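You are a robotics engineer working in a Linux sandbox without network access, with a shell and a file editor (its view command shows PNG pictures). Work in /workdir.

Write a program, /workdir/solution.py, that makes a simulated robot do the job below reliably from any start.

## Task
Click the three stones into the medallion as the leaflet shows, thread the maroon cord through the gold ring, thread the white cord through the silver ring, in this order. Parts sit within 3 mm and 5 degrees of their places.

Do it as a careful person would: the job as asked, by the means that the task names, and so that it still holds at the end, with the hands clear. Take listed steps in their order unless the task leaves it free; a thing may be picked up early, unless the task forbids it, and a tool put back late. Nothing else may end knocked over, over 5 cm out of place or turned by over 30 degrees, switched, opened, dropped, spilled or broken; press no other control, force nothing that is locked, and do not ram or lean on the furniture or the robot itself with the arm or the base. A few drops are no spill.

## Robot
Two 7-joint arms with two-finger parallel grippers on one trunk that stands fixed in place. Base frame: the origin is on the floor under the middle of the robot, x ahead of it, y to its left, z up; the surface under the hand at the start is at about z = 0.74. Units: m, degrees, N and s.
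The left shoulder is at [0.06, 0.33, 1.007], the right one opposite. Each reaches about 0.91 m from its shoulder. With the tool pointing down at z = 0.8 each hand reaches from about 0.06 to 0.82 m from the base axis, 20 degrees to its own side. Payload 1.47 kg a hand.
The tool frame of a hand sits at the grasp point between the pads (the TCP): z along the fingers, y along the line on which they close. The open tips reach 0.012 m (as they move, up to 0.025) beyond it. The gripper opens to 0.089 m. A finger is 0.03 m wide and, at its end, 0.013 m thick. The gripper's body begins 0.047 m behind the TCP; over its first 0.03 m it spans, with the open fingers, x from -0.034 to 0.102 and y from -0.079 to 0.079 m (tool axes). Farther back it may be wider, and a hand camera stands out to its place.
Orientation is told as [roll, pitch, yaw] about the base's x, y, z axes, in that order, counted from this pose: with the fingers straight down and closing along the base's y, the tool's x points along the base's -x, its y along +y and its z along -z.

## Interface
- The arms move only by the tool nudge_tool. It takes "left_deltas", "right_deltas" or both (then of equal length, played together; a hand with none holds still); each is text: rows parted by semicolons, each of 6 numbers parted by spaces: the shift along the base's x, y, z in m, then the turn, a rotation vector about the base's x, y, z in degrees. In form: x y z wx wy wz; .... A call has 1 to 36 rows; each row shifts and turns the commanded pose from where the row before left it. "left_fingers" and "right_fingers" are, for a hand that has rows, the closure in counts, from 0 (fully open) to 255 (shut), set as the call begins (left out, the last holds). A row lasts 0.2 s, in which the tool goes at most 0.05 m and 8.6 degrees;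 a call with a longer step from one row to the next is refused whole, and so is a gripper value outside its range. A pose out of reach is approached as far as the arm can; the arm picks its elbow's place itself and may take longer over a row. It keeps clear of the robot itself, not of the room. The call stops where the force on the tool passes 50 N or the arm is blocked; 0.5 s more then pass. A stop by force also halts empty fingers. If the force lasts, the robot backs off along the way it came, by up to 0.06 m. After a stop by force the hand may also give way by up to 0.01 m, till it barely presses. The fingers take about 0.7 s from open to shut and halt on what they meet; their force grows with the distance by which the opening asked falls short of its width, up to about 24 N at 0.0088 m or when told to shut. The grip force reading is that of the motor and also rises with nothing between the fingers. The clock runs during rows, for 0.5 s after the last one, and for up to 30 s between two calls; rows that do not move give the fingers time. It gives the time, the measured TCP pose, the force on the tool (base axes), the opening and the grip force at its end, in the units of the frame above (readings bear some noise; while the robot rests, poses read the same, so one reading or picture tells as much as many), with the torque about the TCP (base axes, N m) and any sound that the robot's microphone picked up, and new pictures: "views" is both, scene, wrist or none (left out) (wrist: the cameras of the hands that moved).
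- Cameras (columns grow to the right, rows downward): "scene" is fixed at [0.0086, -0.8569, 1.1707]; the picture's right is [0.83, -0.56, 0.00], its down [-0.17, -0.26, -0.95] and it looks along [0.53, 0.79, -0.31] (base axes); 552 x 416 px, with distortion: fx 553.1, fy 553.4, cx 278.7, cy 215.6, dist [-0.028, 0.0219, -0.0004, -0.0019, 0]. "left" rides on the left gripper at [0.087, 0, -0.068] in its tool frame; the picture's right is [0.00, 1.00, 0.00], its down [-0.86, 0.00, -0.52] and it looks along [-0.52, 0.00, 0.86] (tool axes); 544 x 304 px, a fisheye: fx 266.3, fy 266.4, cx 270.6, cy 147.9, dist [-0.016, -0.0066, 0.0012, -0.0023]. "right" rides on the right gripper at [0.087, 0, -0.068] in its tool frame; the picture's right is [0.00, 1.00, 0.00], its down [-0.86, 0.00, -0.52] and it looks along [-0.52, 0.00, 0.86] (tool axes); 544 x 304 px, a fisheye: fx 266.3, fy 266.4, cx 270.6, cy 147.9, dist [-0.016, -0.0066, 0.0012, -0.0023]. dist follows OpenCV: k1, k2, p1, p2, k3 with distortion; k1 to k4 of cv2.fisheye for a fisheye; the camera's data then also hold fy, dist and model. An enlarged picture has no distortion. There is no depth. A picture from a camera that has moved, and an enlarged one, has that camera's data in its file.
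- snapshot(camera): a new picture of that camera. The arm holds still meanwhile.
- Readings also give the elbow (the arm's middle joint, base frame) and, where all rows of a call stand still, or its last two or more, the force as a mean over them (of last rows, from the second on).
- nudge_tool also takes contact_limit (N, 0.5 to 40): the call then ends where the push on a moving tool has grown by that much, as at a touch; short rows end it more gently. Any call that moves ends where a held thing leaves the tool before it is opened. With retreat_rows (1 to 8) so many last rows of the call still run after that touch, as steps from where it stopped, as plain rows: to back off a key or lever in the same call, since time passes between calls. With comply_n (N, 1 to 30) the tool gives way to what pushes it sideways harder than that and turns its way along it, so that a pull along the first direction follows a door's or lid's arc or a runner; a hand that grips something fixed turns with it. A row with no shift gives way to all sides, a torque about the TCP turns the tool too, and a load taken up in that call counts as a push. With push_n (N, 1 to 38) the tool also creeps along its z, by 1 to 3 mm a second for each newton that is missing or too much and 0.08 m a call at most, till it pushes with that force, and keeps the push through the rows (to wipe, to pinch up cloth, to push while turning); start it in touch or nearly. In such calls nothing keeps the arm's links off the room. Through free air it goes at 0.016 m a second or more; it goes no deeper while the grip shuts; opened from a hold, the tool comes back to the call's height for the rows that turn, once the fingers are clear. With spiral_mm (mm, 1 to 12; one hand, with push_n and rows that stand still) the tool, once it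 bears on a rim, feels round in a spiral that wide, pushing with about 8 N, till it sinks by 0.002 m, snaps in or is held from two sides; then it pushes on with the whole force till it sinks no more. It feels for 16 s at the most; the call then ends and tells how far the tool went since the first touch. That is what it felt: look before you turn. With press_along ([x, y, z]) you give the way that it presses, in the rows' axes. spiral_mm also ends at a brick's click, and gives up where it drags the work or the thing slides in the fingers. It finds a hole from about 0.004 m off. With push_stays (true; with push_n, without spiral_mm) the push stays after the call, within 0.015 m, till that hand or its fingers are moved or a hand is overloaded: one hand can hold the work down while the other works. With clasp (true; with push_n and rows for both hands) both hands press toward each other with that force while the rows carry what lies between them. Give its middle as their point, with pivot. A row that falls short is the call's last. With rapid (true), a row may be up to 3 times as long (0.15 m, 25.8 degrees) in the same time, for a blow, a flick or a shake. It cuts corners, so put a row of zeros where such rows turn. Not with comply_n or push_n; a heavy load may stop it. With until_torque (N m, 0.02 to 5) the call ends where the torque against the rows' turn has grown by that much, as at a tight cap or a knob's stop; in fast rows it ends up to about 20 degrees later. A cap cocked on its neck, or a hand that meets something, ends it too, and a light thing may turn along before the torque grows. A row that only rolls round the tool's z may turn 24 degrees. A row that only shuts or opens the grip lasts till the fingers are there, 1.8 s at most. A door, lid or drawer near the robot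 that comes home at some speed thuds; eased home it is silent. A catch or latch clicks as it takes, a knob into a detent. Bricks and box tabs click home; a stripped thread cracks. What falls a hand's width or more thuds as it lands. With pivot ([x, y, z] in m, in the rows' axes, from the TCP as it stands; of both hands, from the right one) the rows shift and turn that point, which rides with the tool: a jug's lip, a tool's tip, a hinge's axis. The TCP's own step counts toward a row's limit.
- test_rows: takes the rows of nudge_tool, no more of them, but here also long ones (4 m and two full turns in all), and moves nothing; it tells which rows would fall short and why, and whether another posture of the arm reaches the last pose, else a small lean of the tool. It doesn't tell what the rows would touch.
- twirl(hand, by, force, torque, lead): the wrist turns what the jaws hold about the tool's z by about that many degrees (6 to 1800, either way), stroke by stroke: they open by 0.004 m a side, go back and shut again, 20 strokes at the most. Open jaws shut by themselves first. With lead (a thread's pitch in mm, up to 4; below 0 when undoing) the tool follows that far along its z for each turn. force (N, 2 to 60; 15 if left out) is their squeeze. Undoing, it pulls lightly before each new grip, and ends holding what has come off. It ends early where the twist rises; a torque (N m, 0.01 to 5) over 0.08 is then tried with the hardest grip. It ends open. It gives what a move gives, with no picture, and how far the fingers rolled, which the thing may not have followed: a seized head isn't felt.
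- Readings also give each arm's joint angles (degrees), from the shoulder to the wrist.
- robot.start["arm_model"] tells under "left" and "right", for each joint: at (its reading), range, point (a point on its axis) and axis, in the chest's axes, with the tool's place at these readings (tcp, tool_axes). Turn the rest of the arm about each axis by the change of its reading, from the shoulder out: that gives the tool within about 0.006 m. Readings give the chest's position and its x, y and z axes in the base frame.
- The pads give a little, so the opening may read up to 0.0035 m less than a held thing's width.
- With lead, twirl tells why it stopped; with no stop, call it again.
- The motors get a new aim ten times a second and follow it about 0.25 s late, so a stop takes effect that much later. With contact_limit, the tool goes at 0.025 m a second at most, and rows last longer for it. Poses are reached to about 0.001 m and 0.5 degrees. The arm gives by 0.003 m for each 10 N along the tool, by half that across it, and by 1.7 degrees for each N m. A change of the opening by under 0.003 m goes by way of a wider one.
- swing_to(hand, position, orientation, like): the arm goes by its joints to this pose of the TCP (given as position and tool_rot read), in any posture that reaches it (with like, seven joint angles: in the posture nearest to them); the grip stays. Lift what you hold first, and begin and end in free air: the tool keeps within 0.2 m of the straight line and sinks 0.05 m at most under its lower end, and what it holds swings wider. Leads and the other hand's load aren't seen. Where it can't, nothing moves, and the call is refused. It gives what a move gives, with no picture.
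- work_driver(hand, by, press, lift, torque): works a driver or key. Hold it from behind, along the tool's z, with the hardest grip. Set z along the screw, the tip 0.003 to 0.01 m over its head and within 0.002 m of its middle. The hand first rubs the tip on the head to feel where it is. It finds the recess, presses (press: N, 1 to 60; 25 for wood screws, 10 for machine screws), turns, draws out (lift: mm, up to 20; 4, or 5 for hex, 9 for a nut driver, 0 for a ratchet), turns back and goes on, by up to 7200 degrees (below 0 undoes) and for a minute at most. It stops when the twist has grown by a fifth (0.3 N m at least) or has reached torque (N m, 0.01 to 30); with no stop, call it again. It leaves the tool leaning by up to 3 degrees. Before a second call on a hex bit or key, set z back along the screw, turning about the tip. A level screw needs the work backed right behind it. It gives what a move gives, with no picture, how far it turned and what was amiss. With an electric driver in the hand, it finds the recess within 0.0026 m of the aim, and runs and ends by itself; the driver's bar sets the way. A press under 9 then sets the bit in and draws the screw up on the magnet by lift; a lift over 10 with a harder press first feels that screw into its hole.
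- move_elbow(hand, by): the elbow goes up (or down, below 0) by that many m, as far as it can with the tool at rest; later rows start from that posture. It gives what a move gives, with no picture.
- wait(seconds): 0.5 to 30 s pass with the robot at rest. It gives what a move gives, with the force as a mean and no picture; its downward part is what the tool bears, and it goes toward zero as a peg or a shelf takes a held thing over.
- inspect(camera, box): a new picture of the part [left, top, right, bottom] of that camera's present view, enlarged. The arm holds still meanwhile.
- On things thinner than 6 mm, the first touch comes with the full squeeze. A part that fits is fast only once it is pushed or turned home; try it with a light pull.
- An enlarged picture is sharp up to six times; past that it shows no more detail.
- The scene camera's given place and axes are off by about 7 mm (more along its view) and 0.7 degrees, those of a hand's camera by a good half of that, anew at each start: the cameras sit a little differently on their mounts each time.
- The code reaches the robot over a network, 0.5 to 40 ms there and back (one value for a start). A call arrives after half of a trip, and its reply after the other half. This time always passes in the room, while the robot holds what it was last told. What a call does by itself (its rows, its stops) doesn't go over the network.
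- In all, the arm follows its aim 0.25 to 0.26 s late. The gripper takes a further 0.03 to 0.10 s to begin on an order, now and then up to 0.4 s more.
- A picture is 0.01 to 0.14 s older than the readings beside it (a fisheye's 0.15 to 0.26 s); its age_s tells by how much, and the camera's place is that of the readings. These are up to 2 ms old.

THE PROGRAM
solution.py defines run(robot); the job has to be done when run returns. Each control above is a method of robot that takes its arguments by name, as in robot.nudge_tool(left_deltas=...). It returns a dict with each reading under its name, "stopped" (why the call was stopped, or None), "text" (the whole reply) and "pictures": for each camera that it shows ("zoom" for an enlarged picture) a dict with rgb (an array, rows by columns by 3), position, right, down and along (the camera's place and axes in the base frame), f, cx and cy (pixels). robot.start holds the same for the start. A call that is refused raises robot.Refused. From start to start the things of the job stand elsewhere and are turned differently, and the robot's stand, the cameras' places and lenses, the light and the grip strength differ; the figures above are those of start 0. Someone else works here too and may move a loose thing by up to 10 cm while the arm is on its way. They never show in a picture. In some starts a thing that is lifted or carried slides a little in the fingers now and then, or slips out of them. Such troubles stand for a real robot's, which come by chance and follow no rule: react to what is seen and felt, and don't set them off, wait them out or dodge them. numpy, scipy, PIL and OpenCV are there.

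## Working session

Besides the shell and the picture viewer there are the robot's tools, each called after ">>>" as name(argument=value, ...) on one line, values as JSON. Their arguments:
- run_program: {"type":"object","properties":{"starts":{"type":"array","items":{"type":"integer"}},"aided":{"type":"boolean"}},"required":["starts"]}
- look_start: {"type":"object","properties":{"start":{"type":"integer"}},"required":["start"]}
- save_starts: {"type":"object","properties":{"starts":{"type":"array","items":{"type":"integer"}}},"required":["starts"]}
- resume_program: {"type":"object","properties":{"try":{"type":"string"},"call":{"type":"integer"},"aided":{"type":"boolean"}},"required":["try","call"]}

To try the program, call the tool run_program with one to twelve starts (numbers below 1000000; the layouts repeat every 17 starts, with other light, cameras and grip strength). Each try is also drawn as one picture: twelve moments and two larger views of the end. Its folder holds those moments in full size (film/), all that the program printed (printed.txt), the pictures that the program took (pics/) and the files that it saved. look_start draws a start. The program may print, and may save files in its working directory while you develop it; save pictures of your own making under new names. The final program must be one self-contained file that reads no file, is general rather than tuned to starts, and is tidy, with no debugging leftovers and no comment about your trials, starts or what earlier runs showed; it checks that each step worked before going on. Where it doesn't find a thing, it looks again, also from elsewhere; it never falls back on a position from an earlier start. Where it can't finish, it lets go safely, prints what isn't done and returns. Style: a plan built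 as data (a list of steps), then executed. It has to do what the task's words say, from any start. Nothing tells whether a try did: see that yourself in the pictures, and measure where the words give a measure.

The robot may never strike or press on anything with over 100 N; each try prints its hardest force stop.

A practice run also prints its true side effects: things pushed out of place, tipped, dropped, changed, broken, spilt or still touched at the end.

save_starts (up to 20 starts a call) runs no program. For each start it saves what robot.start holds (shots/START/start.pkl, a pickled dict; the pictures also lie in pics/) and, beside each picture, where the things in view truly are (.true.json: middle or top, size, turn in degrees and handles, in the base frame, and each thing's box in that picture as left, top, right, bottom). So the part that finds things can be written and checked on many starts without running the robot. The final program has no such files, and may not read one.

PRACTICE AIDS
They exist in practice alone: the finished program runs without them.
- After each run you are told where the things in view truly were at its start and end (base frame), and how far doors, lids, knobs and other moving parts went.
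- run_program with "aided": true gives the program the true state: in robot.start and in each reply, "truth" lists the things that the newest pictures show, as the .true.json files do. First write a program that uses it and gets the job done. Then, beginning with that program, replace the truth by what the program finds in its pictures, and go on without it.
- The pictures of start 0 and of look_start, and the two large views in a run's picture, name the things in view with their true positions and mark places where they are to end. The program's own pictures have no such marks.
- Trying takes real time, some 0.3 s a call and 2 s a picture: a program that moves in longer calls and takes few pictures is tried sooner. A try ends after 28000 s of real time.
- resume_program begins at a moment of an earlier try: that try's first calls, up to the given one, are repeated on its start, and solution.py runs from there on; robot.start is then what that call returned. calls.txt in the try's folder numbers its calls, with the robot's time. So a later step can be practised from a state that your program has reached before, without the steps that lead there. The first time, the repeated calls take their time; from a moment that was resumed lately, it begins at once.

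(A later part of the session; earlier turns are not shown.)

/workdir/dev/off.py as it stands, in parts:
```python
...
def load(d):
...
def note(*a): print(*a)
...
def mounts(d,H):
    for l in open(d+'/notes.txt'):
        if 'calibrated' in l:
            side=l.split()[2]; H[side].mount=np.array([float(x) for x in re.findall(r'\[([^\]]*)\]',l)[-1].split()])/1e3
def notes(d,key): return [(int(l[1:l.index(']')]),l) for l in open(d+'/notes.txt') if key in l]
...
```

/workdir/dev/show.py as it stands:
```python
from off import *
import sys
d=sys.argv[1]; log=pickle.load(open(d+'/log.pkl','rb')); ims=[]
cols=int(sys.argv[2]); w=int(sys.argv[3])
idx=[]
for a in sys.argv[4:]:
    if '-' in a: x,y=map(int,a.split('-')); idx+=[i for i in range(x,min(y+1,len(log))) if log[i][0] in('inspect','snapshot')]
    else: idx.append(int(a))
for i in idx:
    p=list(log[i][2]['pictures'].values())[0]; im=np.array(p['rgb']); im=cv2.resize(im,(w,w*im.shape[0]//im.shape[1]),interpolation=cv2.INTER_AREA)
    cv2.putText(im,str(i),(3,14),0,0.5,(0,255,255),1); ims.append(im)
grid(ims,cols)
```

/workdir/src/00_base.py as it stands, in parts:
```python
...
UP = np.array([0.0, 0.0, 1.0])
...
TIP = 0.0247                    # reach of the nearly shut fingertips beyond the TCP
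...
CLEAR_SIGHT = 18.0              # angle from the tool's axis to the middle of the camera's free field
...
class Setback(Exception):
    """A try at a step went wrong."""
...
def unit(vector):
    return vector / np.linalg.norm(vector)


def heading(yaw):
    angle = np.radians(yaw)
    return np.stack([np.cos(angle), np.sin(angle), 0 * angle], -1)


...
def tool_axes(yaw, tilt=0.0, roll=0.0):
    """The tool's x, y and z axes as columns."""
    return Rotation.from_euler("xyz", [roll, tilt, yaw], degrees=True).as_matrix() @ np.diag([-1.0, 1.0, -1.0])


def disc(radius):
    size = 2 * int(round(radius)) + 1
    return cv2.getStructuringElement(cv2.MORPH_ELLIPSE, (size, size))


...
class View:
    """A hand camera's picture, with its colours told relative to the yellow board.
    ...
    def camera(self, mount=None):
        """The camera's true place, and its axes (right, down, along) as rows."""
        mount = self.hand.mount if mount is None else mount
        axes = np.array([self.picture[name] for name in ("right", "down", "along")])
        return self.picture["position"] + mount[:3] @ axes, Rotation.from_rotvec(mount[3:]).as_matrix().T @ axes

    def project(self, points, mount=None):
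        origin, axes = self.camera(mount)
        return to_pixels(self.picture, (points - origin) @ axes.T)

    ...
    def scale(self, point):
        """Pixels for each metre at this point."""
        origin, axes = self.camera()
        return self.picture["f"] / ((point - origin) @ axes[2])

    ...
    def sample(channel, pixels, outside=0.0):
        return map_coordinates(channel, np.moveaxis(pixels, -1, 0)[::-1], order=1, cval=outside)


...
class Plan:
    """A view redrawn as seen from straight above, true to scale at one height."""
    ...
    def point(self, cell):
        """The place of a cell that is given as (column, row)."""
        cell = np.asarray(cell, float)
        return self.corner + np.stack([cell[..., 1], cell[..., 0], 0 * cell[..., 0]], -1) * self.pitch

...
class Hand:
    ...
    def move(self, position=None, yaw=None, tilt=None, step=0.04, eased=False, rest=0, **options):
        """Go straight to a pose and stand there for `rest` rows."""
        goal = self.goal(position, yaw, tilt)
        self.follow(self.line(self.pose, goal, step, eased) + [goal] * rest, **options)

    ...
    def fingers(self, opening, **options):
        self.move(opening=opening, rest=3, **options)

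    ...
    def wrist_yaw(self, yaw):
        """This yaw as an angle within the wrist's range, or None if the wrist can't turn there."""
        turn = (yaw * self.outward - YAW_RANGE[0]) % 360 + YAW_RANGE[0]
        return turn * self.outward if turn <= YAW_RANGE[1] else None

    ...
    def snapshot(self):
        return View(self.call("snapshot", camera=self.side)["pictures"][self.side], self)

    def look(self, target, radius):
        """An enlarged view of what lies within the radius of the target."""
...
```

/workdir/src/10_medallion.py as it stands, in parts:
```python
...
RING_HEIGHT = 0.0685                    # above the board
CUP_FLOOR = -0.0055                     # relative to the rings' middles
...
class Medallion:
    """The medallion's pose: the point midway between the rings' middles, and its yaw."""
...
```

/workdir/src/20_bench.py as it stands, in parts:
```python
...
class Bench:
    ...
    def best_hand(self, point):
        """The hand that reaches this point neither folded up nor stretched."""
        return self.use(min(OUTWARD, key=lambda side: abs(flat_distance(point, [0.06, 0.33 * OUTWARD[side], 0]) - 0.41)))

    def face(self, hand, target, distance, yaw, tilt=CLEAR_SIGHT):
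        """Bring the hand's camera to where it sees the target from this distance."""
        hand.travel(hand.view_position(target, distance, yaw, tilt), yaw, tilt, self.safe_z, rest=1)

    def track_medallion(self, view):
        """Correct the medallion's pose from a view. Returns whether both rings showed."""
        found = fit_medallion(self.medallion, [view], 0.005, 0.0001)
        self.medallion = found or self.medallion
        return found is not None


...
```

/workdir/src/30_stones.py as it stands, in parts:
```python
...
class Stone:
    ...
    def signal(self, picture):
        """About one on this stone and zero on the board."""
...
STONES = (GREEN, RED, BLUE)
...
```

View /tmp/a.png

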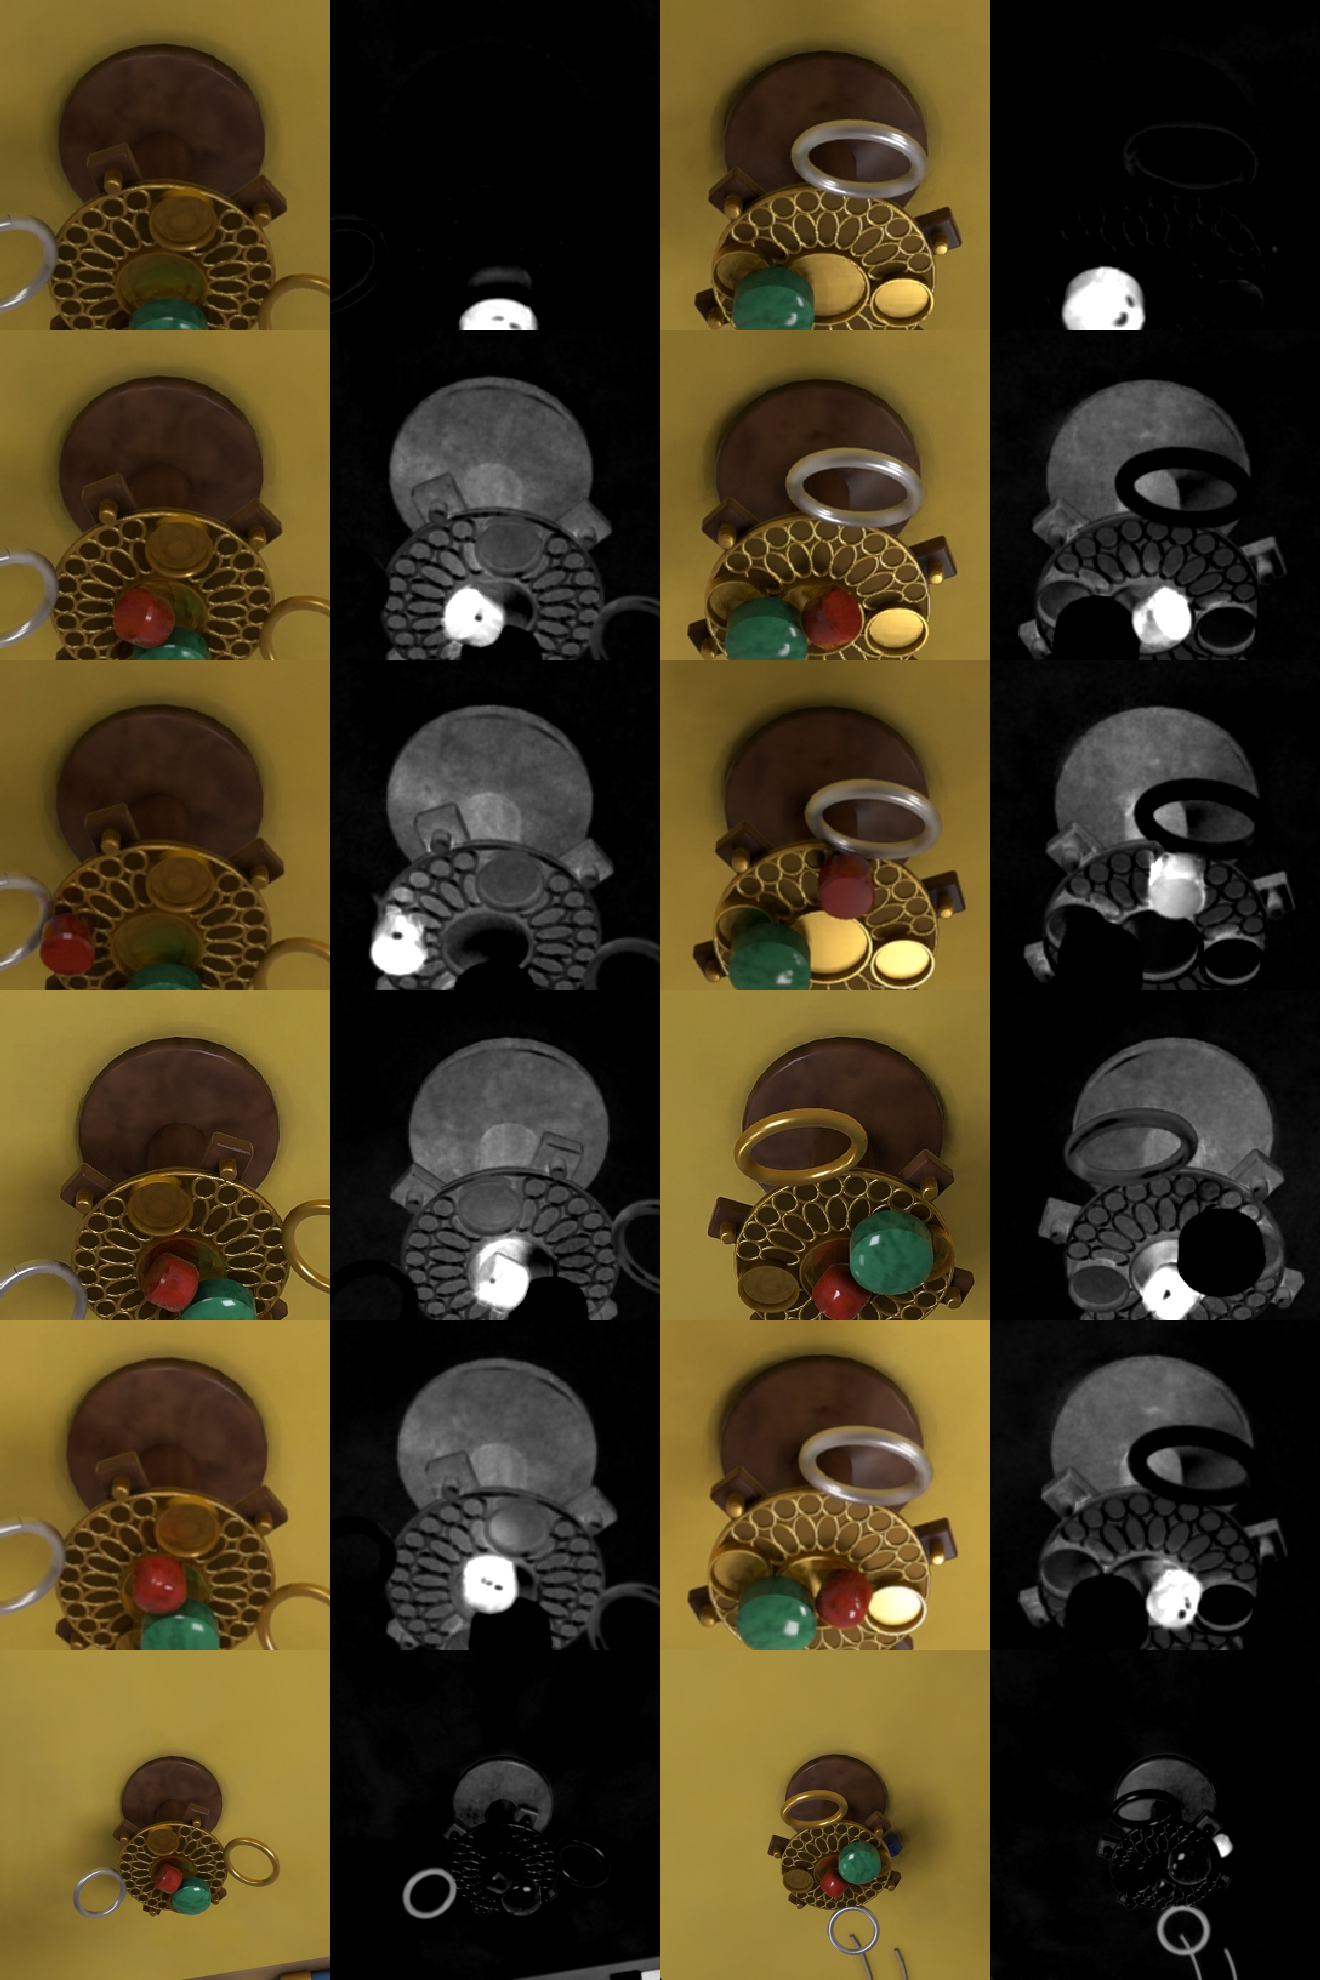

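```bash
cd /workdir && grep -rh "heard" runs/*/notes.txt runs/*/printed.txt 2>/dev/null | grep -o "heard: [a-z ,]*" | sort | uniq -c; grep -rl "pop" runs/*/notes.txt runs/*/printed.txt 2>/dev/null | head; cp -r src src_v1; ls dev | tr '\n' ' '
```

```text
      5 heard: pop
    157 heard: snap
     14 heard: thud
runs/015_start39/notes.txt
runs/015_start43/notes.txt
runs/006_start1/printed.txt
c1.py e1.py e2.py e20.py e21.py e22.py e23.py e24.py e25.py e26.py e27.py e28.py e3.py e30.py e4.py e5.py e6.py e7.py e8.py e9.py lib.py mk.sh off.py show.py sum.sh t1.py t2.py t3.py t4.py t5.py t6.py t7.py t8.py t9.py tail.py v1.py v2.py x.pkl x_drop.py x_grip.py 
```

```bash
cd /workdir/dev && cat > e31.py <<'EOF'
from off import *
import sys,time
def vote(views, stone, around, reach, medallion, lo=0.45):
    steps = np.arange(-reach, reach + 1e-6, 0.0015)
    grid = np.stack(np.meshgrid(around[0] + steps, around[1] + steps, medallion.board_z + np.arange(0.003, 0.09, 0.0015)), -1).reshape(-1, 3)
    votes = []
    for view in views:
        kernel = disc(0.85*stone.radius * view.scale(around)).astype(np.float32)
        cover = cv2.filter2D(np.clip((stone.signal(view) - lo) / 0.4, 0, 1), -1, kernel / kernel.sum())
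        votes.append(view.sample(cover, view.project(grid)))
    votes = np.array(votes); total = votes.sum(axis=0)
    return grid[total > total.max() - 0.1].mean(axis=0), np.sort(votes[:, total.argmax()])[::-1]
for s in (34,35,37,39,41,42,46,47):
    d=f'../runs/019_start{s}'; log,H,out,T=load(d); mounts(d,H)
    l=notes(d,'calibrated')[-1][1]; M=Medallion(np.array([float(x) for x in re.findall(r'\[([^\]]*)\]',l)[1].split()]),0)
    for k in range(3):
        i,l=notes(d,'dropped')[k]
        V=[View(p,H[c]) for j,n,c,p in out if j<=i][-4:]
        Tt={t['name']:t for n,kk,r in log[i-8:i+1] for t in r.get('truth',[])}
        for stone in STONES[k:]:
            t0=time.time(); c,v=vote(V,stone,M.centre-0.035*UP,0.075,M)
            t=Tt.get(stone.name+' stone')
            if stone==STONES[k] or v[1]>0.3: print(s,k,stone.name,((c-M.centre)*1e3).round(),v.round(2),t and (((c-t['centre'])*1e3).round(1),t['tilt']),'%.1fs'%(time.time()-t0))
EOF
python e31.py
```

```text
34 0 green [12.  5. -0.] [0.97 0.97 0.94 0.92] (array([ 0.4, -0.7, -1.6]), 0) 0.4s
34 1 red [-3. -6.  1.] [0.97 0.93 0.93 0.93] (array([-0.9, -2.1, -0.6]), 109) 0.3s
34 2 blue [ 32. -49. -61.] [ 0.97  0.97  0.73 -0.  ] (array([-0.1, -0.9,  2.6]), 180) 0.3s
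35 0 green [12.  4.  1.] [0.96 0.96 0.94 0.87] (array([-0.8, -0.5, -0.7]), 0) 0.4s
35 1 red [  2. -22.  -0.] [0.97 0.92 0.91 0.83] (array([1.1, 0.1, 0.2]), 180) 0.3s
35 2 blue [58. 28. 20.] [0.82 0.11 0.   0.  ] (array([-44.1,  62.4,  83. ]), 180) 0.3s
37 0 green [11.  4. -0.] [0.97 0.97 0.94 0.87] (array([ 1. , -0.4, -1.5]), 0) 0.4s
37 0 blue [-58. -75. -62.] [0.86 0.78 0.71 0.59] (array([2.9, 1.6, 1.2]), 0) 0.3s
37 1 red [-38. -74.  12.] [0.97 0.   0.   0.  ] (array([-46.7,  13.4,  73.9]), 90) 0.3s
37 1 blue [-58. -75. -60.] [0.78 0.7  0.7  0.58] (array([2.9, 1.6, 3.4]), 0) 0.3s
37 2 blue [75. 71. 19.] [0.9 0.  0.  0. ] (array([-144.9,  120.1,   93.1]), 90) 0.3s
39 0 green [11.  4.  1.] [0.97 0.97 0.9  0.9 ] (array([-0.8,  0.3, -0.1]), 0) 0.4s
39 1 red [-0. -2.  1.] [0.96 0.96 0.95 0.9 ] (array([ 0.2, -0.1, -0.1]), 90) 0.3s
39 2 blue [ 29. -34. -62.] [0.94 0.93 0.51 0.  ] (array([ 0.8,  0.2, -0.4]), 90) 0.3s
41 0 green [8. 5. 1.] [0.96 0.95 0.88 0.88] (array([ 0.2,  0.5, -0.8]), 0) 0.4s
41 1 red [-45. -67. -61.] [0.88 0.88 0.85 0.37] (array([-0.1,  0.5,  0.8]), 90) 0.3s
41 2 blue [75. 73. 20.] [0.8 0.  0.  0. ] (array([-91.1, 169.5,  83.5]), 180) 0.4s
42 0 green [11.  8.  2.] [0.96 0.95 0.94 0.88] (array([1.3, 0.5, 0.4]), 0) 0.6s
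42 1 red [-6. -3.  0.] [0.96 0.96 0.95 0.79] (array([-2. , -0.1, -1.3]), 16) 0.6s
42 2 blue [ -3. -42.  -1.] [0.13 0.08 0.07 0.05] (array([-185.4,   92.8,   72.1]), 90) 0.6s
46 0 green [  0.   0. -23.] [0. 0. 0. 0.] (array([ 103.8, -222.6,   36. ]), 90) 0.6s
46 1 red [ 45.  75. -60.] [0.91 0.85 0.65 0.  ] (array([ 0.8, -1.6,  1.4]), 90) 0.4s
46 2 blue [ 70. -24.   9.] [0.91 0.   0.   0.  ] (array([-40.7, -49.2,  70.3]), 90) 0.4s
47 0 green [11. -2. -0.] [0.97 0.96 0.93 0.89] (array([ 0.5,  0.6, -1.6]), 0) 0.4s
47 0 blue [-36.  75. -56.] [0.71 0.41 0.08 0.  ] (array([-0.7, -6.8,  7.7]), 0) 0.4s
47 1 red [-75.  17. -62.] [0.97 0.73 0.72 0.04] (array([-0.5, -1.3, -0.2]), 90) 0.4s
47 1 blue [-37.  75. -60.] [0.64 0.51 0.38 0.35] (array([-1.2, -6.8,  3.3]), 0) 0.4s
47 2 blue [32. 59.  5.] [ 0.51  0.    0.   -0.  ] (array([  2.2, -78.9,  66.7]), 90) 0.4s
```

```bash
cd /workdir && grep -B3 -A2 "pop" runs/015_start39/notes.txt | cut -c1-170 | head -30; python - <<'EOF'
import pickle
log=pickle.load(open('/workdir/runs/020_start54/log.pkl','rb'))
print([ (i,n) for i,(n,k,r) in enumerate(log)][84:100])
EOF
cd dev && python show.py ../runs/020_start54 2 620 28 92
```

```text
[57] track True [0.395  0.0039 0.8206] 1.5502750263302507
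[58] held red [-1.75  0.    0.  ] score 1.02
[59] touch [ 1.1263 -0.825  -0.2173] [] stopped in row 17 (left hand): the force on the tool changed by as much as was asked; the commanded pose now lies on the row's lin
[60]   !! nudge_tool ['heard: pop'] None
[60] spiral [ 2.6263 -3.325  -0.3173] ['heard: pop'] None
[62] track True [0.3942 0.0047 0.8207] 13.505332370431356
[63] held red [-0.7  -0.15  0.  ] score 1.16
[(84, 'inspect'), (85, 'nudge_tool'), (86, 'inspect'), (87, 'nudge_tool'), (88, 'nudge_tool'), (89, 'nudge_tool'), (90, 'nudge_tool'), (91, 'nudge_tool'), (92, 'nudge_tool'), (93, 'inspect'), (94, 'nudge_tool'), (95, 'inspect'), (96, 'nudge_tool'), (97, 'nudge_tool'), (98, 'nudge_tool'), (99, 'nudge_tool')]Traceback (most recent call last):
  File "/workdir/dev/show.py", line 10, in <module>
    p=list(log[i][2]['pictures'].values())[0]; im=np.array(p['rgb']); im=cv2.resize(im,(w,w*im.shape[0]//im.shape[1]),interpolation=cv2.INTER_AREA)
      ~~~~~~~~~~~~~~~~~~~~~~~~~~~~~~~~~~~~^^^
IndexError: list index out of range
```

View /workdir/runs/020_start54/film.png

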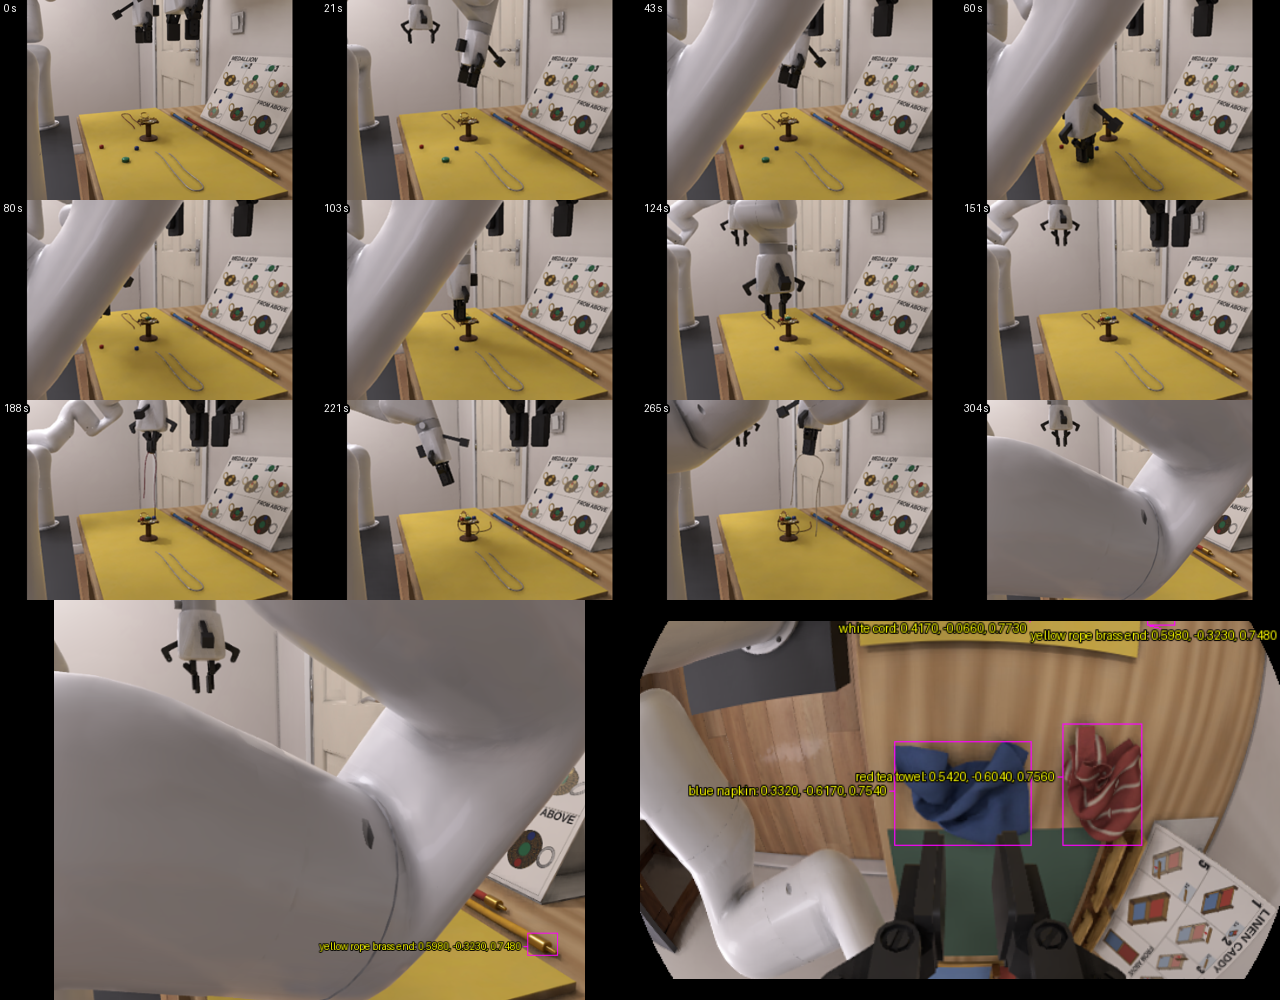

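```bash
cd /workdir && cat > src/30_stones.py <<'EOF'


# ---------------------------------------------------------------------------------------------
# Seeing the stones

STONE_WALL, STONE_HEIGHT = 0.0077, 0.011    # a stone is a cylinder with a shallow dome
OUTLINE_NORMALS = heading(np.arange(0, 360, 10))[:, :2]
BOARD_SPOTS = [(-0.08, 0), (-0.06, -0.18), (-0.06, 0.18), (0.08, -0.12), (0.08, 0.12)]


@dataclass(frozen=True)
class Stone:
    name: str
    radius: float
    cup_x: float    # its cup's place along the medallion

    def signal(self, picture):
        """About one on this stone and zero on the board."""
        if self.name == "red":
            value = -picture.green / 0.8
        elif self.name == "green":
            value = picture.green / 0.8 - np.maximum(picture.blue - picture.green - 0.5, 0)
        else:
            value = (picture.blue - 1.5 * np.maximum(picture.green - 0.3 * picture.blue, 0)) / 1.5
        return np.clip(value, 0, 1.5)

    def body(self, centre, axis=UP):
        """Points that span the stone, whose axis points to its dome."""
        across = unit(np.cross(axis, [0.36, 0.48, 0.8]))
        angles = np.radians(np.arange(0, 360, 7.5))[:, None]
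        rim = self.radius * (np.cos(angles) * across + np.sin(angles) * np.cross(axis, across))
        dome = [(share, STONE_HEIGHT - (STONE_HEIGHT - STONE_WALL) * share ** 3) for share in (1, 0.85, 0.65, 0.35)]
        return np.concatenate([centre + share * rim + (height - STONE_HEIGHT / 2) * axis for share, height in [(1, 0), *dome]])

    def seat(self, medallion):
        """The place of the stone's middle once it is clicked in."""
        return medallion.point([self.cup_x, 0, CUP_FLOOR + STONE_HEIGHT / 2])


# As on the leaflet: seen from above with the gold ring to the left, red is nearest and blue farthest.
GREEN, RED, BLUE = Stone("green", 0.010, 0.0), Stone("red", 0.0065, -0.0197), Stone("blue", 0.0065, 0.0197)
STONES = (GREEN, RED, BLUE)


@dataclass
class Lie:
    """How a stone lies. Its axis is known only where it rests on the board in plain sight."""

    stone: Stone
    centre: np.ndarray
    axis: np.ndarray | None
    neighbours: dict


def extents(pixels):
    """How far a set of pixels reaches in each direction."""
    return (pixels @ OUTLINE_NORMALS.T).max(axis=0)


def stone_outline(view, stone, near):
    """The pixels of the stone's outline in a close view, or None if it is not about there."""
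    scale, expected = view.scale(near), view.project(near)
    mask = cv2.morphologyEx((stone.signal(view) > 0.22).astype(np.uint8), cv2.MORPH_CLOSE, disc(0.0008 * scale))
    mask = cv2.morphologyEx(binary_fill_holes(mask).astype(np.uint8), cv2.MORPH_OPEN, disc(0.0028 * scale))
    full = np.pi * (stone.radius * scale) ** 2
    outlines = [contour[:, 0] for contour in cv2.findContours(mask, cv2.RETR_EXTERNAL, cv2.CHAIN_APPROX_NONE)[0]
                if 0.45 * full < cv2.contourArea(contour) < 1.9 * full
                and np.linalg.norm(contour[:, 0].mean(axis=0) - expected) < 0.02 * scale]
    return min(outlines, key=lambda outline: np.linalg.norm(outline.mean(axis=0) - expected), default=None)


def fit_outline(view, outline, stone, centre, axis):
    """The middle of a stone that lies with this axis at the height of the guess, and the fit's miss."""
    seen, scale = extents(outline), view.scale(centre)

    def misses(state):
        return (extents(view.project(stone.body(centre + [*state[:2], 0], axis))) - seen) / scale + state[2]

    fit = least_squares(misses, np.zeros(3), x_scale=0.001, loss="soft_l1", f_scale=0.0003)
    return centre + [*fit.x[:2], 0], np.sqrt(np.mean(fit.fun ** 2))


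def fit_rest(views, medallion, stone, near):
    """The middle and the axis of a stone that stands, is upside down or lies on its side; else the guess and None."""
    outlines = [(view, stone_outline(view, stone, near)) for view in views if not medallion.covers(view, stone.body(near)).any()]
    outlines = [(view, outline) for view, outline in outlines if outline is not None]
    if near[2] > medallion.board_z + 0.014 or len(outlines) < 2:
        return near, None
    options = []
    for axis in (UP, -UP, *heading(np.arange(0, 360, 10))):
        guess = np.array([*near[:2], medallion.board_z + (STONE_HEIGHT / 2 if axis[2] else stone.radius)])
        centres, misses = zip(*(fit_outline(view, outline, stone, guess, axis) for view, outline in outlines))
        options.append((np.mean(misses), np.median(centres, axis=0), axis))
    miss, centre, axis = min(options, key=lambda option: option[0])
    note("rest", stone.name, len(outlines), "up %.2f down %.2f side %.2f" % (options[0][0] * 1e3, options[1][0] * 1e3, min(o[0] for o in options[2:]) * 1e3), axis.round(2), (centre - near) * 1e3)  # DEV
    return (centre, axis) if miss < 0.0005 else (near, None)


def survey(bench, around, reach):
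    """Views of a place from all round, and the middle of each stone on which they agree."""
    hand, views = bench.best_hand(around), []
    for yaw in sorted((25, 105, 185, 265), reverse=abs(hand.yaw) > 145):
        bench.face(hand, around, 0.24, yaw * hand.outward, CLEAR_SIGHT - 35)
        views.append(hand.look(around, reach + 0.005))
    steps, heights = np.arange(-reach, reach, 0.0015), bench.medallion.board_z + np.arange(0.003, 0.09, 0.0015)
    grid = np.stack(np.meshgrid(around[0] + steps, around[1] + steps, heights), -1).reshape(-1, 3)
    pixels, found = [view.project(grid) for view in views], {}
    for stone in STONES:
        kernel = disc(0.85 * stone.radius * views[0].scale(around)).astype(np.float32)
        covers = [cv2.filter2D(np.clip(2.5 * stone.signal(view) - 1.1, 0, 1), -1, kernel / kernel.sum()) for view in views]
        votes = np.array([View.sample(cover, at) for cover, at in zip(covers, pixels)])
        total = votes.sum(axis=0)
        if np.sort(votes[:, total.argmax()])[-2] > 0.5:
            found[stone] = grid[total > total.max() - 0.1].mean(axis=0)
            note("seen", stone.name, (found[stone] - bench.medallion.centre) * 1e3, votes[:, total.argmax()].round(2))  # DEV
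    return views, found


def survey_medallion(bench):
    """The middle of each stone that is on the medallion or beneath it."""
    views, found = survey(bench, bench.medallion.centre - RING_HEIGHT / 2 * UP, 0.075)
    bench.track_medallion(*views)
    return found


def spot_stone(bench, stone, x, y):
    """The stone's rough middle from a wide view of the board, or None."""
    medallion = bench.medallion
    spot = medallion.centre + [x, y, STONE_HEIGHT / 2 - RING_HEIGHT]
    hand = bench.active[0] if y == 0 else bench.best_hand(spot)
    bench.face(hand, spot, 0.36, 180 * hand.outward)
    view = hand.snapshot()
    plan = Plan(view, [*medallion.centre[:2], spot[2]], (0.25, 0.45), 0.0015)
    radius = np.hypot(*np.mgrid[-14:15, -14:15]) * plan.pitch - stone.radius
    on, off = radius < -0.002, abs(radius - 0.007) < 0.002
    score = cv2.filter2D(stone.signal(plan), -1, on / on.sum() - 2 * off / off.sum())
    _, best, _, cell = cv2.minMaxLoc(score * plan.board * ~medallion.covers(view, plan.points))
    note("spot", stone.name, round(best, 2), plan.point(cell))  # DEV
    return plan.point(cell) if best > 0.3 else None


def rough_places(bench, stone):
    """Where the stone shows, or None, for one place after another that is searched."""
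    yield spot_stone(bench, stone, *BOARD_SPOTS[0])
    yield survey_medallion(bench).get(stone)
    for spot in BOARD_SPOTS[1:]:
        yield spot_stone(bench, stone, *spot)


def find_stone(bench, stone):
    """Search for the stone, and look at it from all round. Returns how it lies."""
    for rough in rough_places(bench, stone):
        views, found = ([], {}) if rough is None else survey(bench, rough, 0.045)
        if stone in found:
            return Lie(stone, *fit_rest(views, bench.medallion, stone, found.pop(stone)), found)
    raise Setback(f"the {stone.name} stone was not found")


def measure_slide(hand, stone, centre):
    """How far a held stone has moved from this place, across the line of sight; zero if unclear."""
    view = hand.look(centre, 0.02)
    expected, scale = view.project(stone.body(centre)), view.scale(centre)
    left, right = (expected[:, 0].mean() + np.array([-0.3, 0.3]) * stone.radius * scale).astype(int)
    covered = np.clip(view.blue - 0.2 + np.abs(view.green), 0, 0.3)[:, left:right].mean(axis=1) / 0.3
    shifts, gaps = np.arange(-0.007, 0.007, 0.0001), np.array([-0.0012, -0.0006, -0.0002, 0.0002, 0.0006, 0.0012])
    score = sum(np.interp(edge + (shifts[:, None] + gaps) * scale, np.arange(len(covered)), covered) @ np.sign(gaps) * inward
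                for edge, inward in ((expected[:, 1].min(), 1), (expected[:, 1].max(), -1)))
    slide = shifts[score > score.max() - 0.2].mean() * view.camera()[1][1] @ hand.axes
    note("held", stone.name, slide * 1e3, "score %.1f" % score.max())  # DEV
    return slide * [1, 0, 1] * (score.max() > 2.5)
EOF
cat > src/35_setting.py <<'EOF'


# ---------------------------------------------------------------------------------------------
# Setting the stones

TAPS = 0.0013 * np.array([(0, 0), (1, 0), (-1, 0), (0, 1), (0, -1), (2, 0), (-2, 0), (1, 1), (-1, -1), (1, -1), (-1, 1)])


@dataclass(frozen=True)
class Hold:
    """A way to hold a stone."""

    tilt: float         # of the hand as it takes the stone
    lead: float         # how far ahead of the TCP the stone's middle is
    bite: float         # how far the fingertips reach past that middle
    turn: float = 0.0   # how much further the hand tilts before it puts the stone down

    @property
    def offset(self):
        """The stone's middle in the tool frame."""
        return np.array([-self.lead, 0.0, TIP - self.bite])


# A stone in a side cup is held off the fingers' middle, so that they keep clear of the large one.
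FOR_CUP = {GREEN: Hold(0, 0.0, 0.001), RED: Hold(0, 0.007, 0.001), BLUE: Hold(0, 0.007, 0.001)}
TO_STAND_UP = Hold(0, 0.008, 0.0035, turn=65)
TO_TIP_OVER = Hold(-15, 0.0, 0.0006, turn=80)
TO_SHIFT = [Hold(0, 0.0, 0.003), Hold(0, 0.008, 0.003), Hold(0, -0.008, 0.003),
            Hold(-20, -0.009, 0.0025), Hold(25, 0.009, 0.002), Hold(45, 0.01, 0.0014)]


@dataclass
class Grasp:
    """How a hand takes a stone: `centre` is where it lay, `offset` where it is in the tool frame."""

    hand: Hand
    stone: Stone
    hold: Hold
    yaw: float
    opening: float
    centre: np.ndarray
    offset: np.ndarray

    def tcp(self, centre, yaw, tilt):
        return centre - tool_axes(yaw, tilt) @ self.offset

    @property
    def holds(self):
        return STONE_HEIGHT - 0.003 < self.hand.width < 2 * self.stone.radius + 0.0022

    def let_go(self):
        self.hand.fingers(2 * self.stone.radius + 0.008)
        self.hand.move(self.hand.aim + 0.03 * UP, step=0.008)


def choose_grasp(bench, lie, holds, yaws=range(30, 271, 10)):
    """The roomiest grasp in one of these ways and at one of these yaws, or None if there is no room."""
    neighbours = [[*centre, other.radius + 0.001] for other, centre in lie.neighbours.items()]
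    balls = np.array([ball for ball in (*bench.medallion.balls(), *neighbours) if ball[2] + ball[3] > lie.centre[2] - 0.002])
    options = []
    for hand, hold, yaw, spare in product(bench.hands.values(), holds, yaws, (0.014, 0.008)):
        yaw, opening = hand.wrist_yaw(yaw * hand.outward), 2 * lie.stone.radius + spare
        grasp = Grasp(hand, lie.stone, hold, yaw, opening, lie.centre, hold.offset)
        room = gripper_room(balls, grasp.tcp(lie.centre, yaw, hold.tilt), tool_axes(yaw, hold.tilt), opening, hold in FOR_CUP.values())
        effort = 0.02 * hand.strain(lie.centre) + 0.00001 * abs(abs(yaw) - 130) + 0.0001 * abs(hold.tilt) + 0.1 * abs(hold.lead)
        if room > 0.0015:
            options.append((min(room, 0.012) + 0.7 * spare - effort, grasp))
    return max(options, key=lambda option: option[0], default=(0, None))[1]
EOF
```

```text
(no output)
```

```bash
cd /workdir && python - <<'EOF'
import pickle,glob,numpy as np
log=pickle.load(open('runs/020_start54/log.pkl','rb'))
print({s:[j['range'] for j in log[0][2]['arm_model'][s]['joints']] if 'joints' in log[0][2]['arm_model'][s] else log[0][2]['arm_model'][s] for s in('left','right')})
for side,o in(('left',1),('right',-1)):
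  rows=[]
  for d in glob.glob('runs/020_*'):
    log=pickle.load(open(d+'/log.pkl','rb'))
    for n,k,r in log:
        if n=='nudge_tool' and side+'_deltas' in k:
            rows.append([*r[side+'_position'][:2],(r[side+'_tool_rot'][2]*o+30)%360-30,r[side+'_tool_rot'][1],r[side+'_joint angles'][6]])
  a=np.array(rows)
  for lo,hi in((-10,35),(170,200),(250,300)):
    m=(a[:,2]>lo)&(a[:,2]<hi)
    if m.any(): print(side,lo,hi,m.sum(),'j7',a[m,4].min(),a[m,4].max(),'j7-yaw', np.percentile(a[m,4]+o*a[m,2],[0,50,100]).round(),np.percentile(a[m,4]-o*a[m,2],[0,50,100]).round())
EOF
```

```text
{'left': {'at': [81.59, -21.83, -47.61, 114.05, -16.13, 81.43, -141.39], 'range': [[-175.0, 175.0], [-116.0, 118.0], [-175.0, 175.0], [-3.0, 181.0], [-175.0, 175.0], [-95.0, 178.0], [-175.0, 175.0]], 'point': [[0.06, 0.33, 0.0], [0.06, 0.33, 0.0], [0.0441, 0.4378, 0.272], [0.0872, 0.411, 0.2851], [0.3741, 0.2097, 0.3076], [0.3741, 0.2097, 0.3076], [0.4335, 0.1623, 0.2106]], 'axis': [[0.0, 0.0, -1.0], [0.9892, 0.1463, 0.0], [0.0544, -0.3679, -0.9283], [0.5666, 0.7768, -0.2747], [-0.773, 0.6166, 0.1493], [0.6236, 0.7817, 0.0], [0.0002, -0.0002, 1.0]], 'slides': [False, False, False, False, False, False, False], 'tcp': [0.4334, 0.1623, 0.0608], 'tool_axes': [[-1.0, -0.0005, 0.0002], [-0.0005, 1.0, 0.0002], [-0.0002, 0.0002, -1.0]]}, 'right': {'at': [78.01, -35.17, -44.5, 120.84, -23.9, 86.18, -139.09], 'range': [[-175.0, 175.0], [-116.0, 118.0], [-175.0, 175.0], [-3.0, 181.0], [-175.0, 175.0], [-95.0, 178.0], [-175.0, 175.0]], 'point': [[0.06, -0.33, 0.0], [0.06, -0.33, 0.0], [0.0249, -0.4951, 0.2395], [0.0673, -0.4728, 0.2611], [0.3496, -0.2696, 0.3091], [0.3496, -0.2696, 0.3091], [0.4071, -0.2199, 0.2121]], 'axis': [[0.0, 0.0, 1.0], [-0.9782, 0.2078, 0.0], [-0.1197, -0.5635, 0.8174],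 [-0.5786, 0.7087, 0.4038], [0.7541, 0.6534, -0.0663], [-0.6549, 0.7557, -0.0005], [0.0007, -0.0001, -1.0]], 'slides': [False, False, False, False, False, False, False], 'tcp': [0.4072, -0.2199, 0.0623], 'tool_axes': [[-1.0, -0.0001, -0.0006], [-0.0001, 1.0, -0.0001], [0.0007, -0.0001, -1.0]]}}
left -10 35 49 j7 -147.1 -56.3 j7-yaw [-142. -116.  -27.] [-157. -131.  -86.]
left 170 200 95 j7 -0.4 99.0 j7-yaw [180. 221. 279.] [-181. -139.  -81.]
right -10 35 100 j7 -156.9 -51.3 j7-yaw [-167.  -98.  -80.] [-147.  -96.  -21.]
right 170 200 47 j7 22.9 101.2 j7-yaw [-157. -140.  -79.] [203. 220. 281.]
right 250 300 8 j7 127.4 144.2 j7-yaw [-142. -140. -126.] [397. 400. 414.]
```

```bash
cd /workdir && python - <<'EOF'
import pickle,glob,numpy as np
for side,o in(('left',1),('right',-1)):
  rows=[]
  for d in glob.glob('runs/020_*')+glob.glob('runs/019_*'):
    log=pickle.load(open(d+'/log.pkl','rb'))
    for n,k,r in log:
        if n=='nudge_tool' and side+'_deltas' in k:
            p=r[side+'_position']; az=np.degrees(np.arctan2(p[1]-0.33*o,p[0]-0.06))*o
            y=(r[side+'_tool_rot'][2]*o+30)%360-30
            rows.append([az,np.hypot(p[0]-0.06,p[1]-0.33*o),p[2],y,r[side+'_tool_rot'][1],r[side+'_joint angles'][6]-y])
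  a=np.array(rows)
  for lo in range(-90,40,15):
    m=(a[:,0]>lo)&(a[:,0]<=lo+15)
    if m.any(): print(side,lo,m.sum(),'c',np.percentile(a[m,5],[0,10,50,90,100]).round(),'c-az',np.percentile(a[m,5]-a[m,0],[0,50,100]).round(),'dist',np.percentile(a[m,1],[0,100]).round(2))
EOF
```

```text
left -75 146 c [-138. -123. -112.  -96.  -72.] c-az [-73. -45. -10.] dist [0.4  0.57]
left -60 208 c [-176. -144. -124.  -89.  -78.] c-az [-130.  -70.  -21.] dist [0.33 0.62]
left -45 205 c [-189. -165. -139.  -98.  -78.] c-az [-156.  -97.  -33.] dist [0.3 0.6]
left -30 36 c [-172. -162. -148. -120. -115.] c-az [-149. -124.  -91.] dist [0.32 0.55]
left -15 26 c [-147. -129. -120. -112. -112.] c-az [-142. -107.  -97.] dist [0.32 0.42]
left 0 7 c [-158. -158. -158. -156. -155.] c-az [-161. -161. -159.] dist [0.32 0.32]
left 15 37 c [-222. -193. -172. -139. -133.] c-az [-250. -199. -161.] dist [0.3  0.31]
right -75 10 c [-152. -117. -114. -111.  -98.] c-az [-92. -45. -35.] dist [0.39 0.51]
right -60 109 c [-172. -143.  -91.  -80.  -76.] c-az [-121.  -44.  -22.] dist [0.3  0.55]
right -45 270 c [-201. -172. -126.  -93.  -83.] c-az [-170.  -86.  -41.] dist [0.26 0.56]
right -30 91 c [-192. -166. -118. -108.  -95.] c-az [-169.  -97.  -66.] dist [0.23 0.49]
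right -15 29 c [-130. -127. -124. -118. -108.] c-az [-127. -121. -101.] dist [0.26 0.43]
right 0 67 c [-135. -135. -134. -130. -124.] c-az [-145. -141. -124.] dist [0.26 0.32]
right 15 31 c [-222. -221. -143. -131. -125.] c-az [-249. -171. -152.] dist [0.3  0.31]
```

```bash
cd /workdir && grep -n "test_rows" -r dev/*.py | head -5; grep -rh -i "fall short\|falls short\|would" runs/00[1-9]*/printed.txt | cut -c1-330 | sort | uniq -c | sort -rn | head -8; grep -rh "!!" runs/01[4-9]*/notes.txt runs/020*/notes.txt | grep -v "snap\|left the tool\|thud" | cut -c1-250 | head
```

```text
dev/c1.py:22:            t=robot.test_rows(**h.rows(h.line(h.pose,(p,yaw*o,tilt),0.1)))
[60]   !! nudge_tool ['heard: pop'] None
[84]   !! nudge_tool ['heard: pop'] None
[32]   !! nudge_tool [] stopped in row 4 (right hand): the force on the tool passed its limit at 50 N (the readings are from after the stop); the commanded pose is now the measured one
[7]   !! nudge_tool [] stopped in row 3 (right hand): the force on the tool passed its limit at 50 N (the readings are from after the stop); the commanded pose is now the measured one
```

```bash
cd /workdir && sed -n 12,34p dev/c1.py; grep -rl "c1\|yaw.*tilt\|reach" runs/0*/printed.txt | head -3; for f in $(grep -rl "reach" runs/0*/printed.txt | head -2); do head -c 1500 $f; done
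```

```text
    b=P.blobs(P.board&((P.green<-0.13)|(P.light<-0.6))&(P.light>-2.5)&(P.blue<0.65),0.02)
    print(b[:3])
    M=None
    for t in robot.start['truth']:
        if t['name']=='gold medallion': M=np.array(t['centre'])
    print(M)
    for h in (R,L):
        o=h.outward
        for d,yaw,tilt in ((0.24,10,18),(0.19,10,-15),(0.19,90,30),(0.3,90,0),(0.19,180,-15),(0.19,180,30),(0.19,260,0)):
            p=h.view_position(M,d,yaw*o,tilt)
            t=robot.test_rows(**h.rows(h.line(h.pose,(p,yaw*o,tilt),0.1)))
            ok=h.travel(p,yaw*o,tilt,0.89)
            if not ok or 'every row' not in t['text']: print(h.side,d,yaw,tilt,ok,h.stopped,t['text'])
            h.look(M,0.09 if d==0.24 else 0.062)
        c=M+[0,0.23*o,-0.068]
        h.travel(h.view_position(c,0.36,90*o,18),90*o,18,0.95); h.look(c,0.3)
        c=M+[-0.08,0.0,-0.068]
        h.travel(h.view_position(c,0.36,180*o,18),180*o,18,0.95); h.look(c,0.3); h.snapshot()
        park(h)
runs/002_start1/printed.txt
runs/006_start1/printed.txt
runs/012_start0/printed.txt
[(array([ 0.4128, -0.16  ,  0.792 ]), np.float64(0.000785))]
[ 0.395 -0.145  0.821]
right 0.24 10 18 True [0.009  0.1191 0.5563] None | {'stopped': None, 'text': 'every row is in reach', 'every row is in reach': '', 'truth': [{'name': 'green stone', 'centre': [0.341, 0.088, 0.757], 'size': [0.02, 0.02, 0.011], 'yaw': 143.0, 'tilt': 0, 'foot_top_z': [0.752, 0.763]}, {'name': 'red stone', 'centre': [0.271, -0.188, 0.757], 'size': [0.013, 0.013, 0.011], 'yaw': 172.0, 'tilt': 0, 'foot_top_z': [0.752, 0.763]}, {'name': 'blue stone', 'centre': [0.305, 0.062, 0.757], 'size': [0.013, 0.013, 0.011], 'yaw': -45.0, 'tilt': 0, 'foot_top_z': [0.752, 0.763]}, {'name': 'maroon cord', 'centre': [0.394, 0.094, 0.753], 'corners': [[0.384, 0.195, 0.753], [0.379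, -0.03, 0.753], [0.41, -0.004, 0.753], [0.404, 0.195, 0.753]], 'top_z': 0.753}, {'name': 'gold ring', 'top': [0.395, -0.106, 0.821], 'size': [0.02, 0.02], 'yaw': 0.0}, {'name': 'white cord', 'centre': [0.394, -0.382, 0.753], 'corners': [[0.379, -0.258, 0.753], [0.385, -0.483, 0.753], [0.405, -0.483, 0.753], [0.41, -0.284, 0.753]], 'top_z': 0.753}, {'name': 'silver ring', 'top': [0.395, -0.184, 0.821], 'size': [0.02, 0.02], 'yaw': -180.0}, {'name': 'gold medallion', 'centre': [0.395, -0.145, 0.821], 'size': [0.105, 0.056, 0.018], 'yaw': -90.0, 'tilt': 0, 'foot_top_z': [0.812, 0.829]}, {'name': 'yellow work board', 'centre': [0.385, -0.145, 0.778], 'size': [0.82, 0.36, 0.077], 'yaw': -90.0, 'tilt': 0, 'foot_top_z': [0.74, 0.817]}, {'name':[]
[0.395 0.005 0.821]
right 0.24 10 18 True [ 0.709   0.6191 -0.4437] None | {'stopped': None, 'text': 'every row is in reach', 'every row is in reach': '', 'truth': [{'name': 'green stone', 'centre': [0.241, -0.115, 0.757], 'size': [0.02, 0.02, 0.011], 'yaw': 124.0, 'tilt': 0, 'foot_top_z': [0.752, 0.763]}, {'name': 'red stone', 'centre': [0.332, -0.073, 0.757], 'size': [0.013, 0.013, 0.011], 'yaw': 28.0, 'tilt': 0, 'foot_top_z': [0.752, 0.763]}, {'name': 'blue stone', 'centre': [0.248, 0.139, 0.757], 'size': [0.013, 0.013, 0.011], 'yaw': 166.0, 'tilt': 0, 'foot_top_z': [0.752, 0.763]}, {'name': 'maroon cord', 'centre': [0.394, 0.244, 0.753], 'corners': [[0.385, 0.345, 0.753], [0.379, 0.12, 0.753], [0.41, 0.145, 0.753], [0.404, 0.345, 0.753]], 'top_z': 0.753}, {'name': 'gold ring', 'top': [0.395, 0.044, 0.821], 'size': [0.02, 0.02], 'yaw': 0.0}, {'name': 'white cord', 'centre': [0.394, -0.232, 0.753], 'corners': [[0.379, -0.109, 0.753], [0.385, -0.333, 0.753], [0.404, -0.333, 0.753], [0.41, -0.134, 0.753]], 'top_z': 0.753}, {'name': 'silver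 ring', 'top': [0.395, -0.034, 0.821], 'size': [0.02, 0.02], 'yaw': -180.0}, {'name': 'gold medallion', 'centre': [0.395, 0.005, 0.821], 'size': [0.105, 0.056, 0.018], 'yaw': -90.0, 'tilt': 0, 'foot_top_z': [0.812, 0.829]}, {'name': 'yellow work board', 'centre': [0.385, 0.005, 0.778], 'size': [0.82, 0.36, 0.077], 'yaw': -90.0, 'tilt': 0, 'foot_top_z': [0.74, 0.817]}, {'name': 'yellow rope brass end', 'centre': [0.598, -0.007, 0.748], 'si
```

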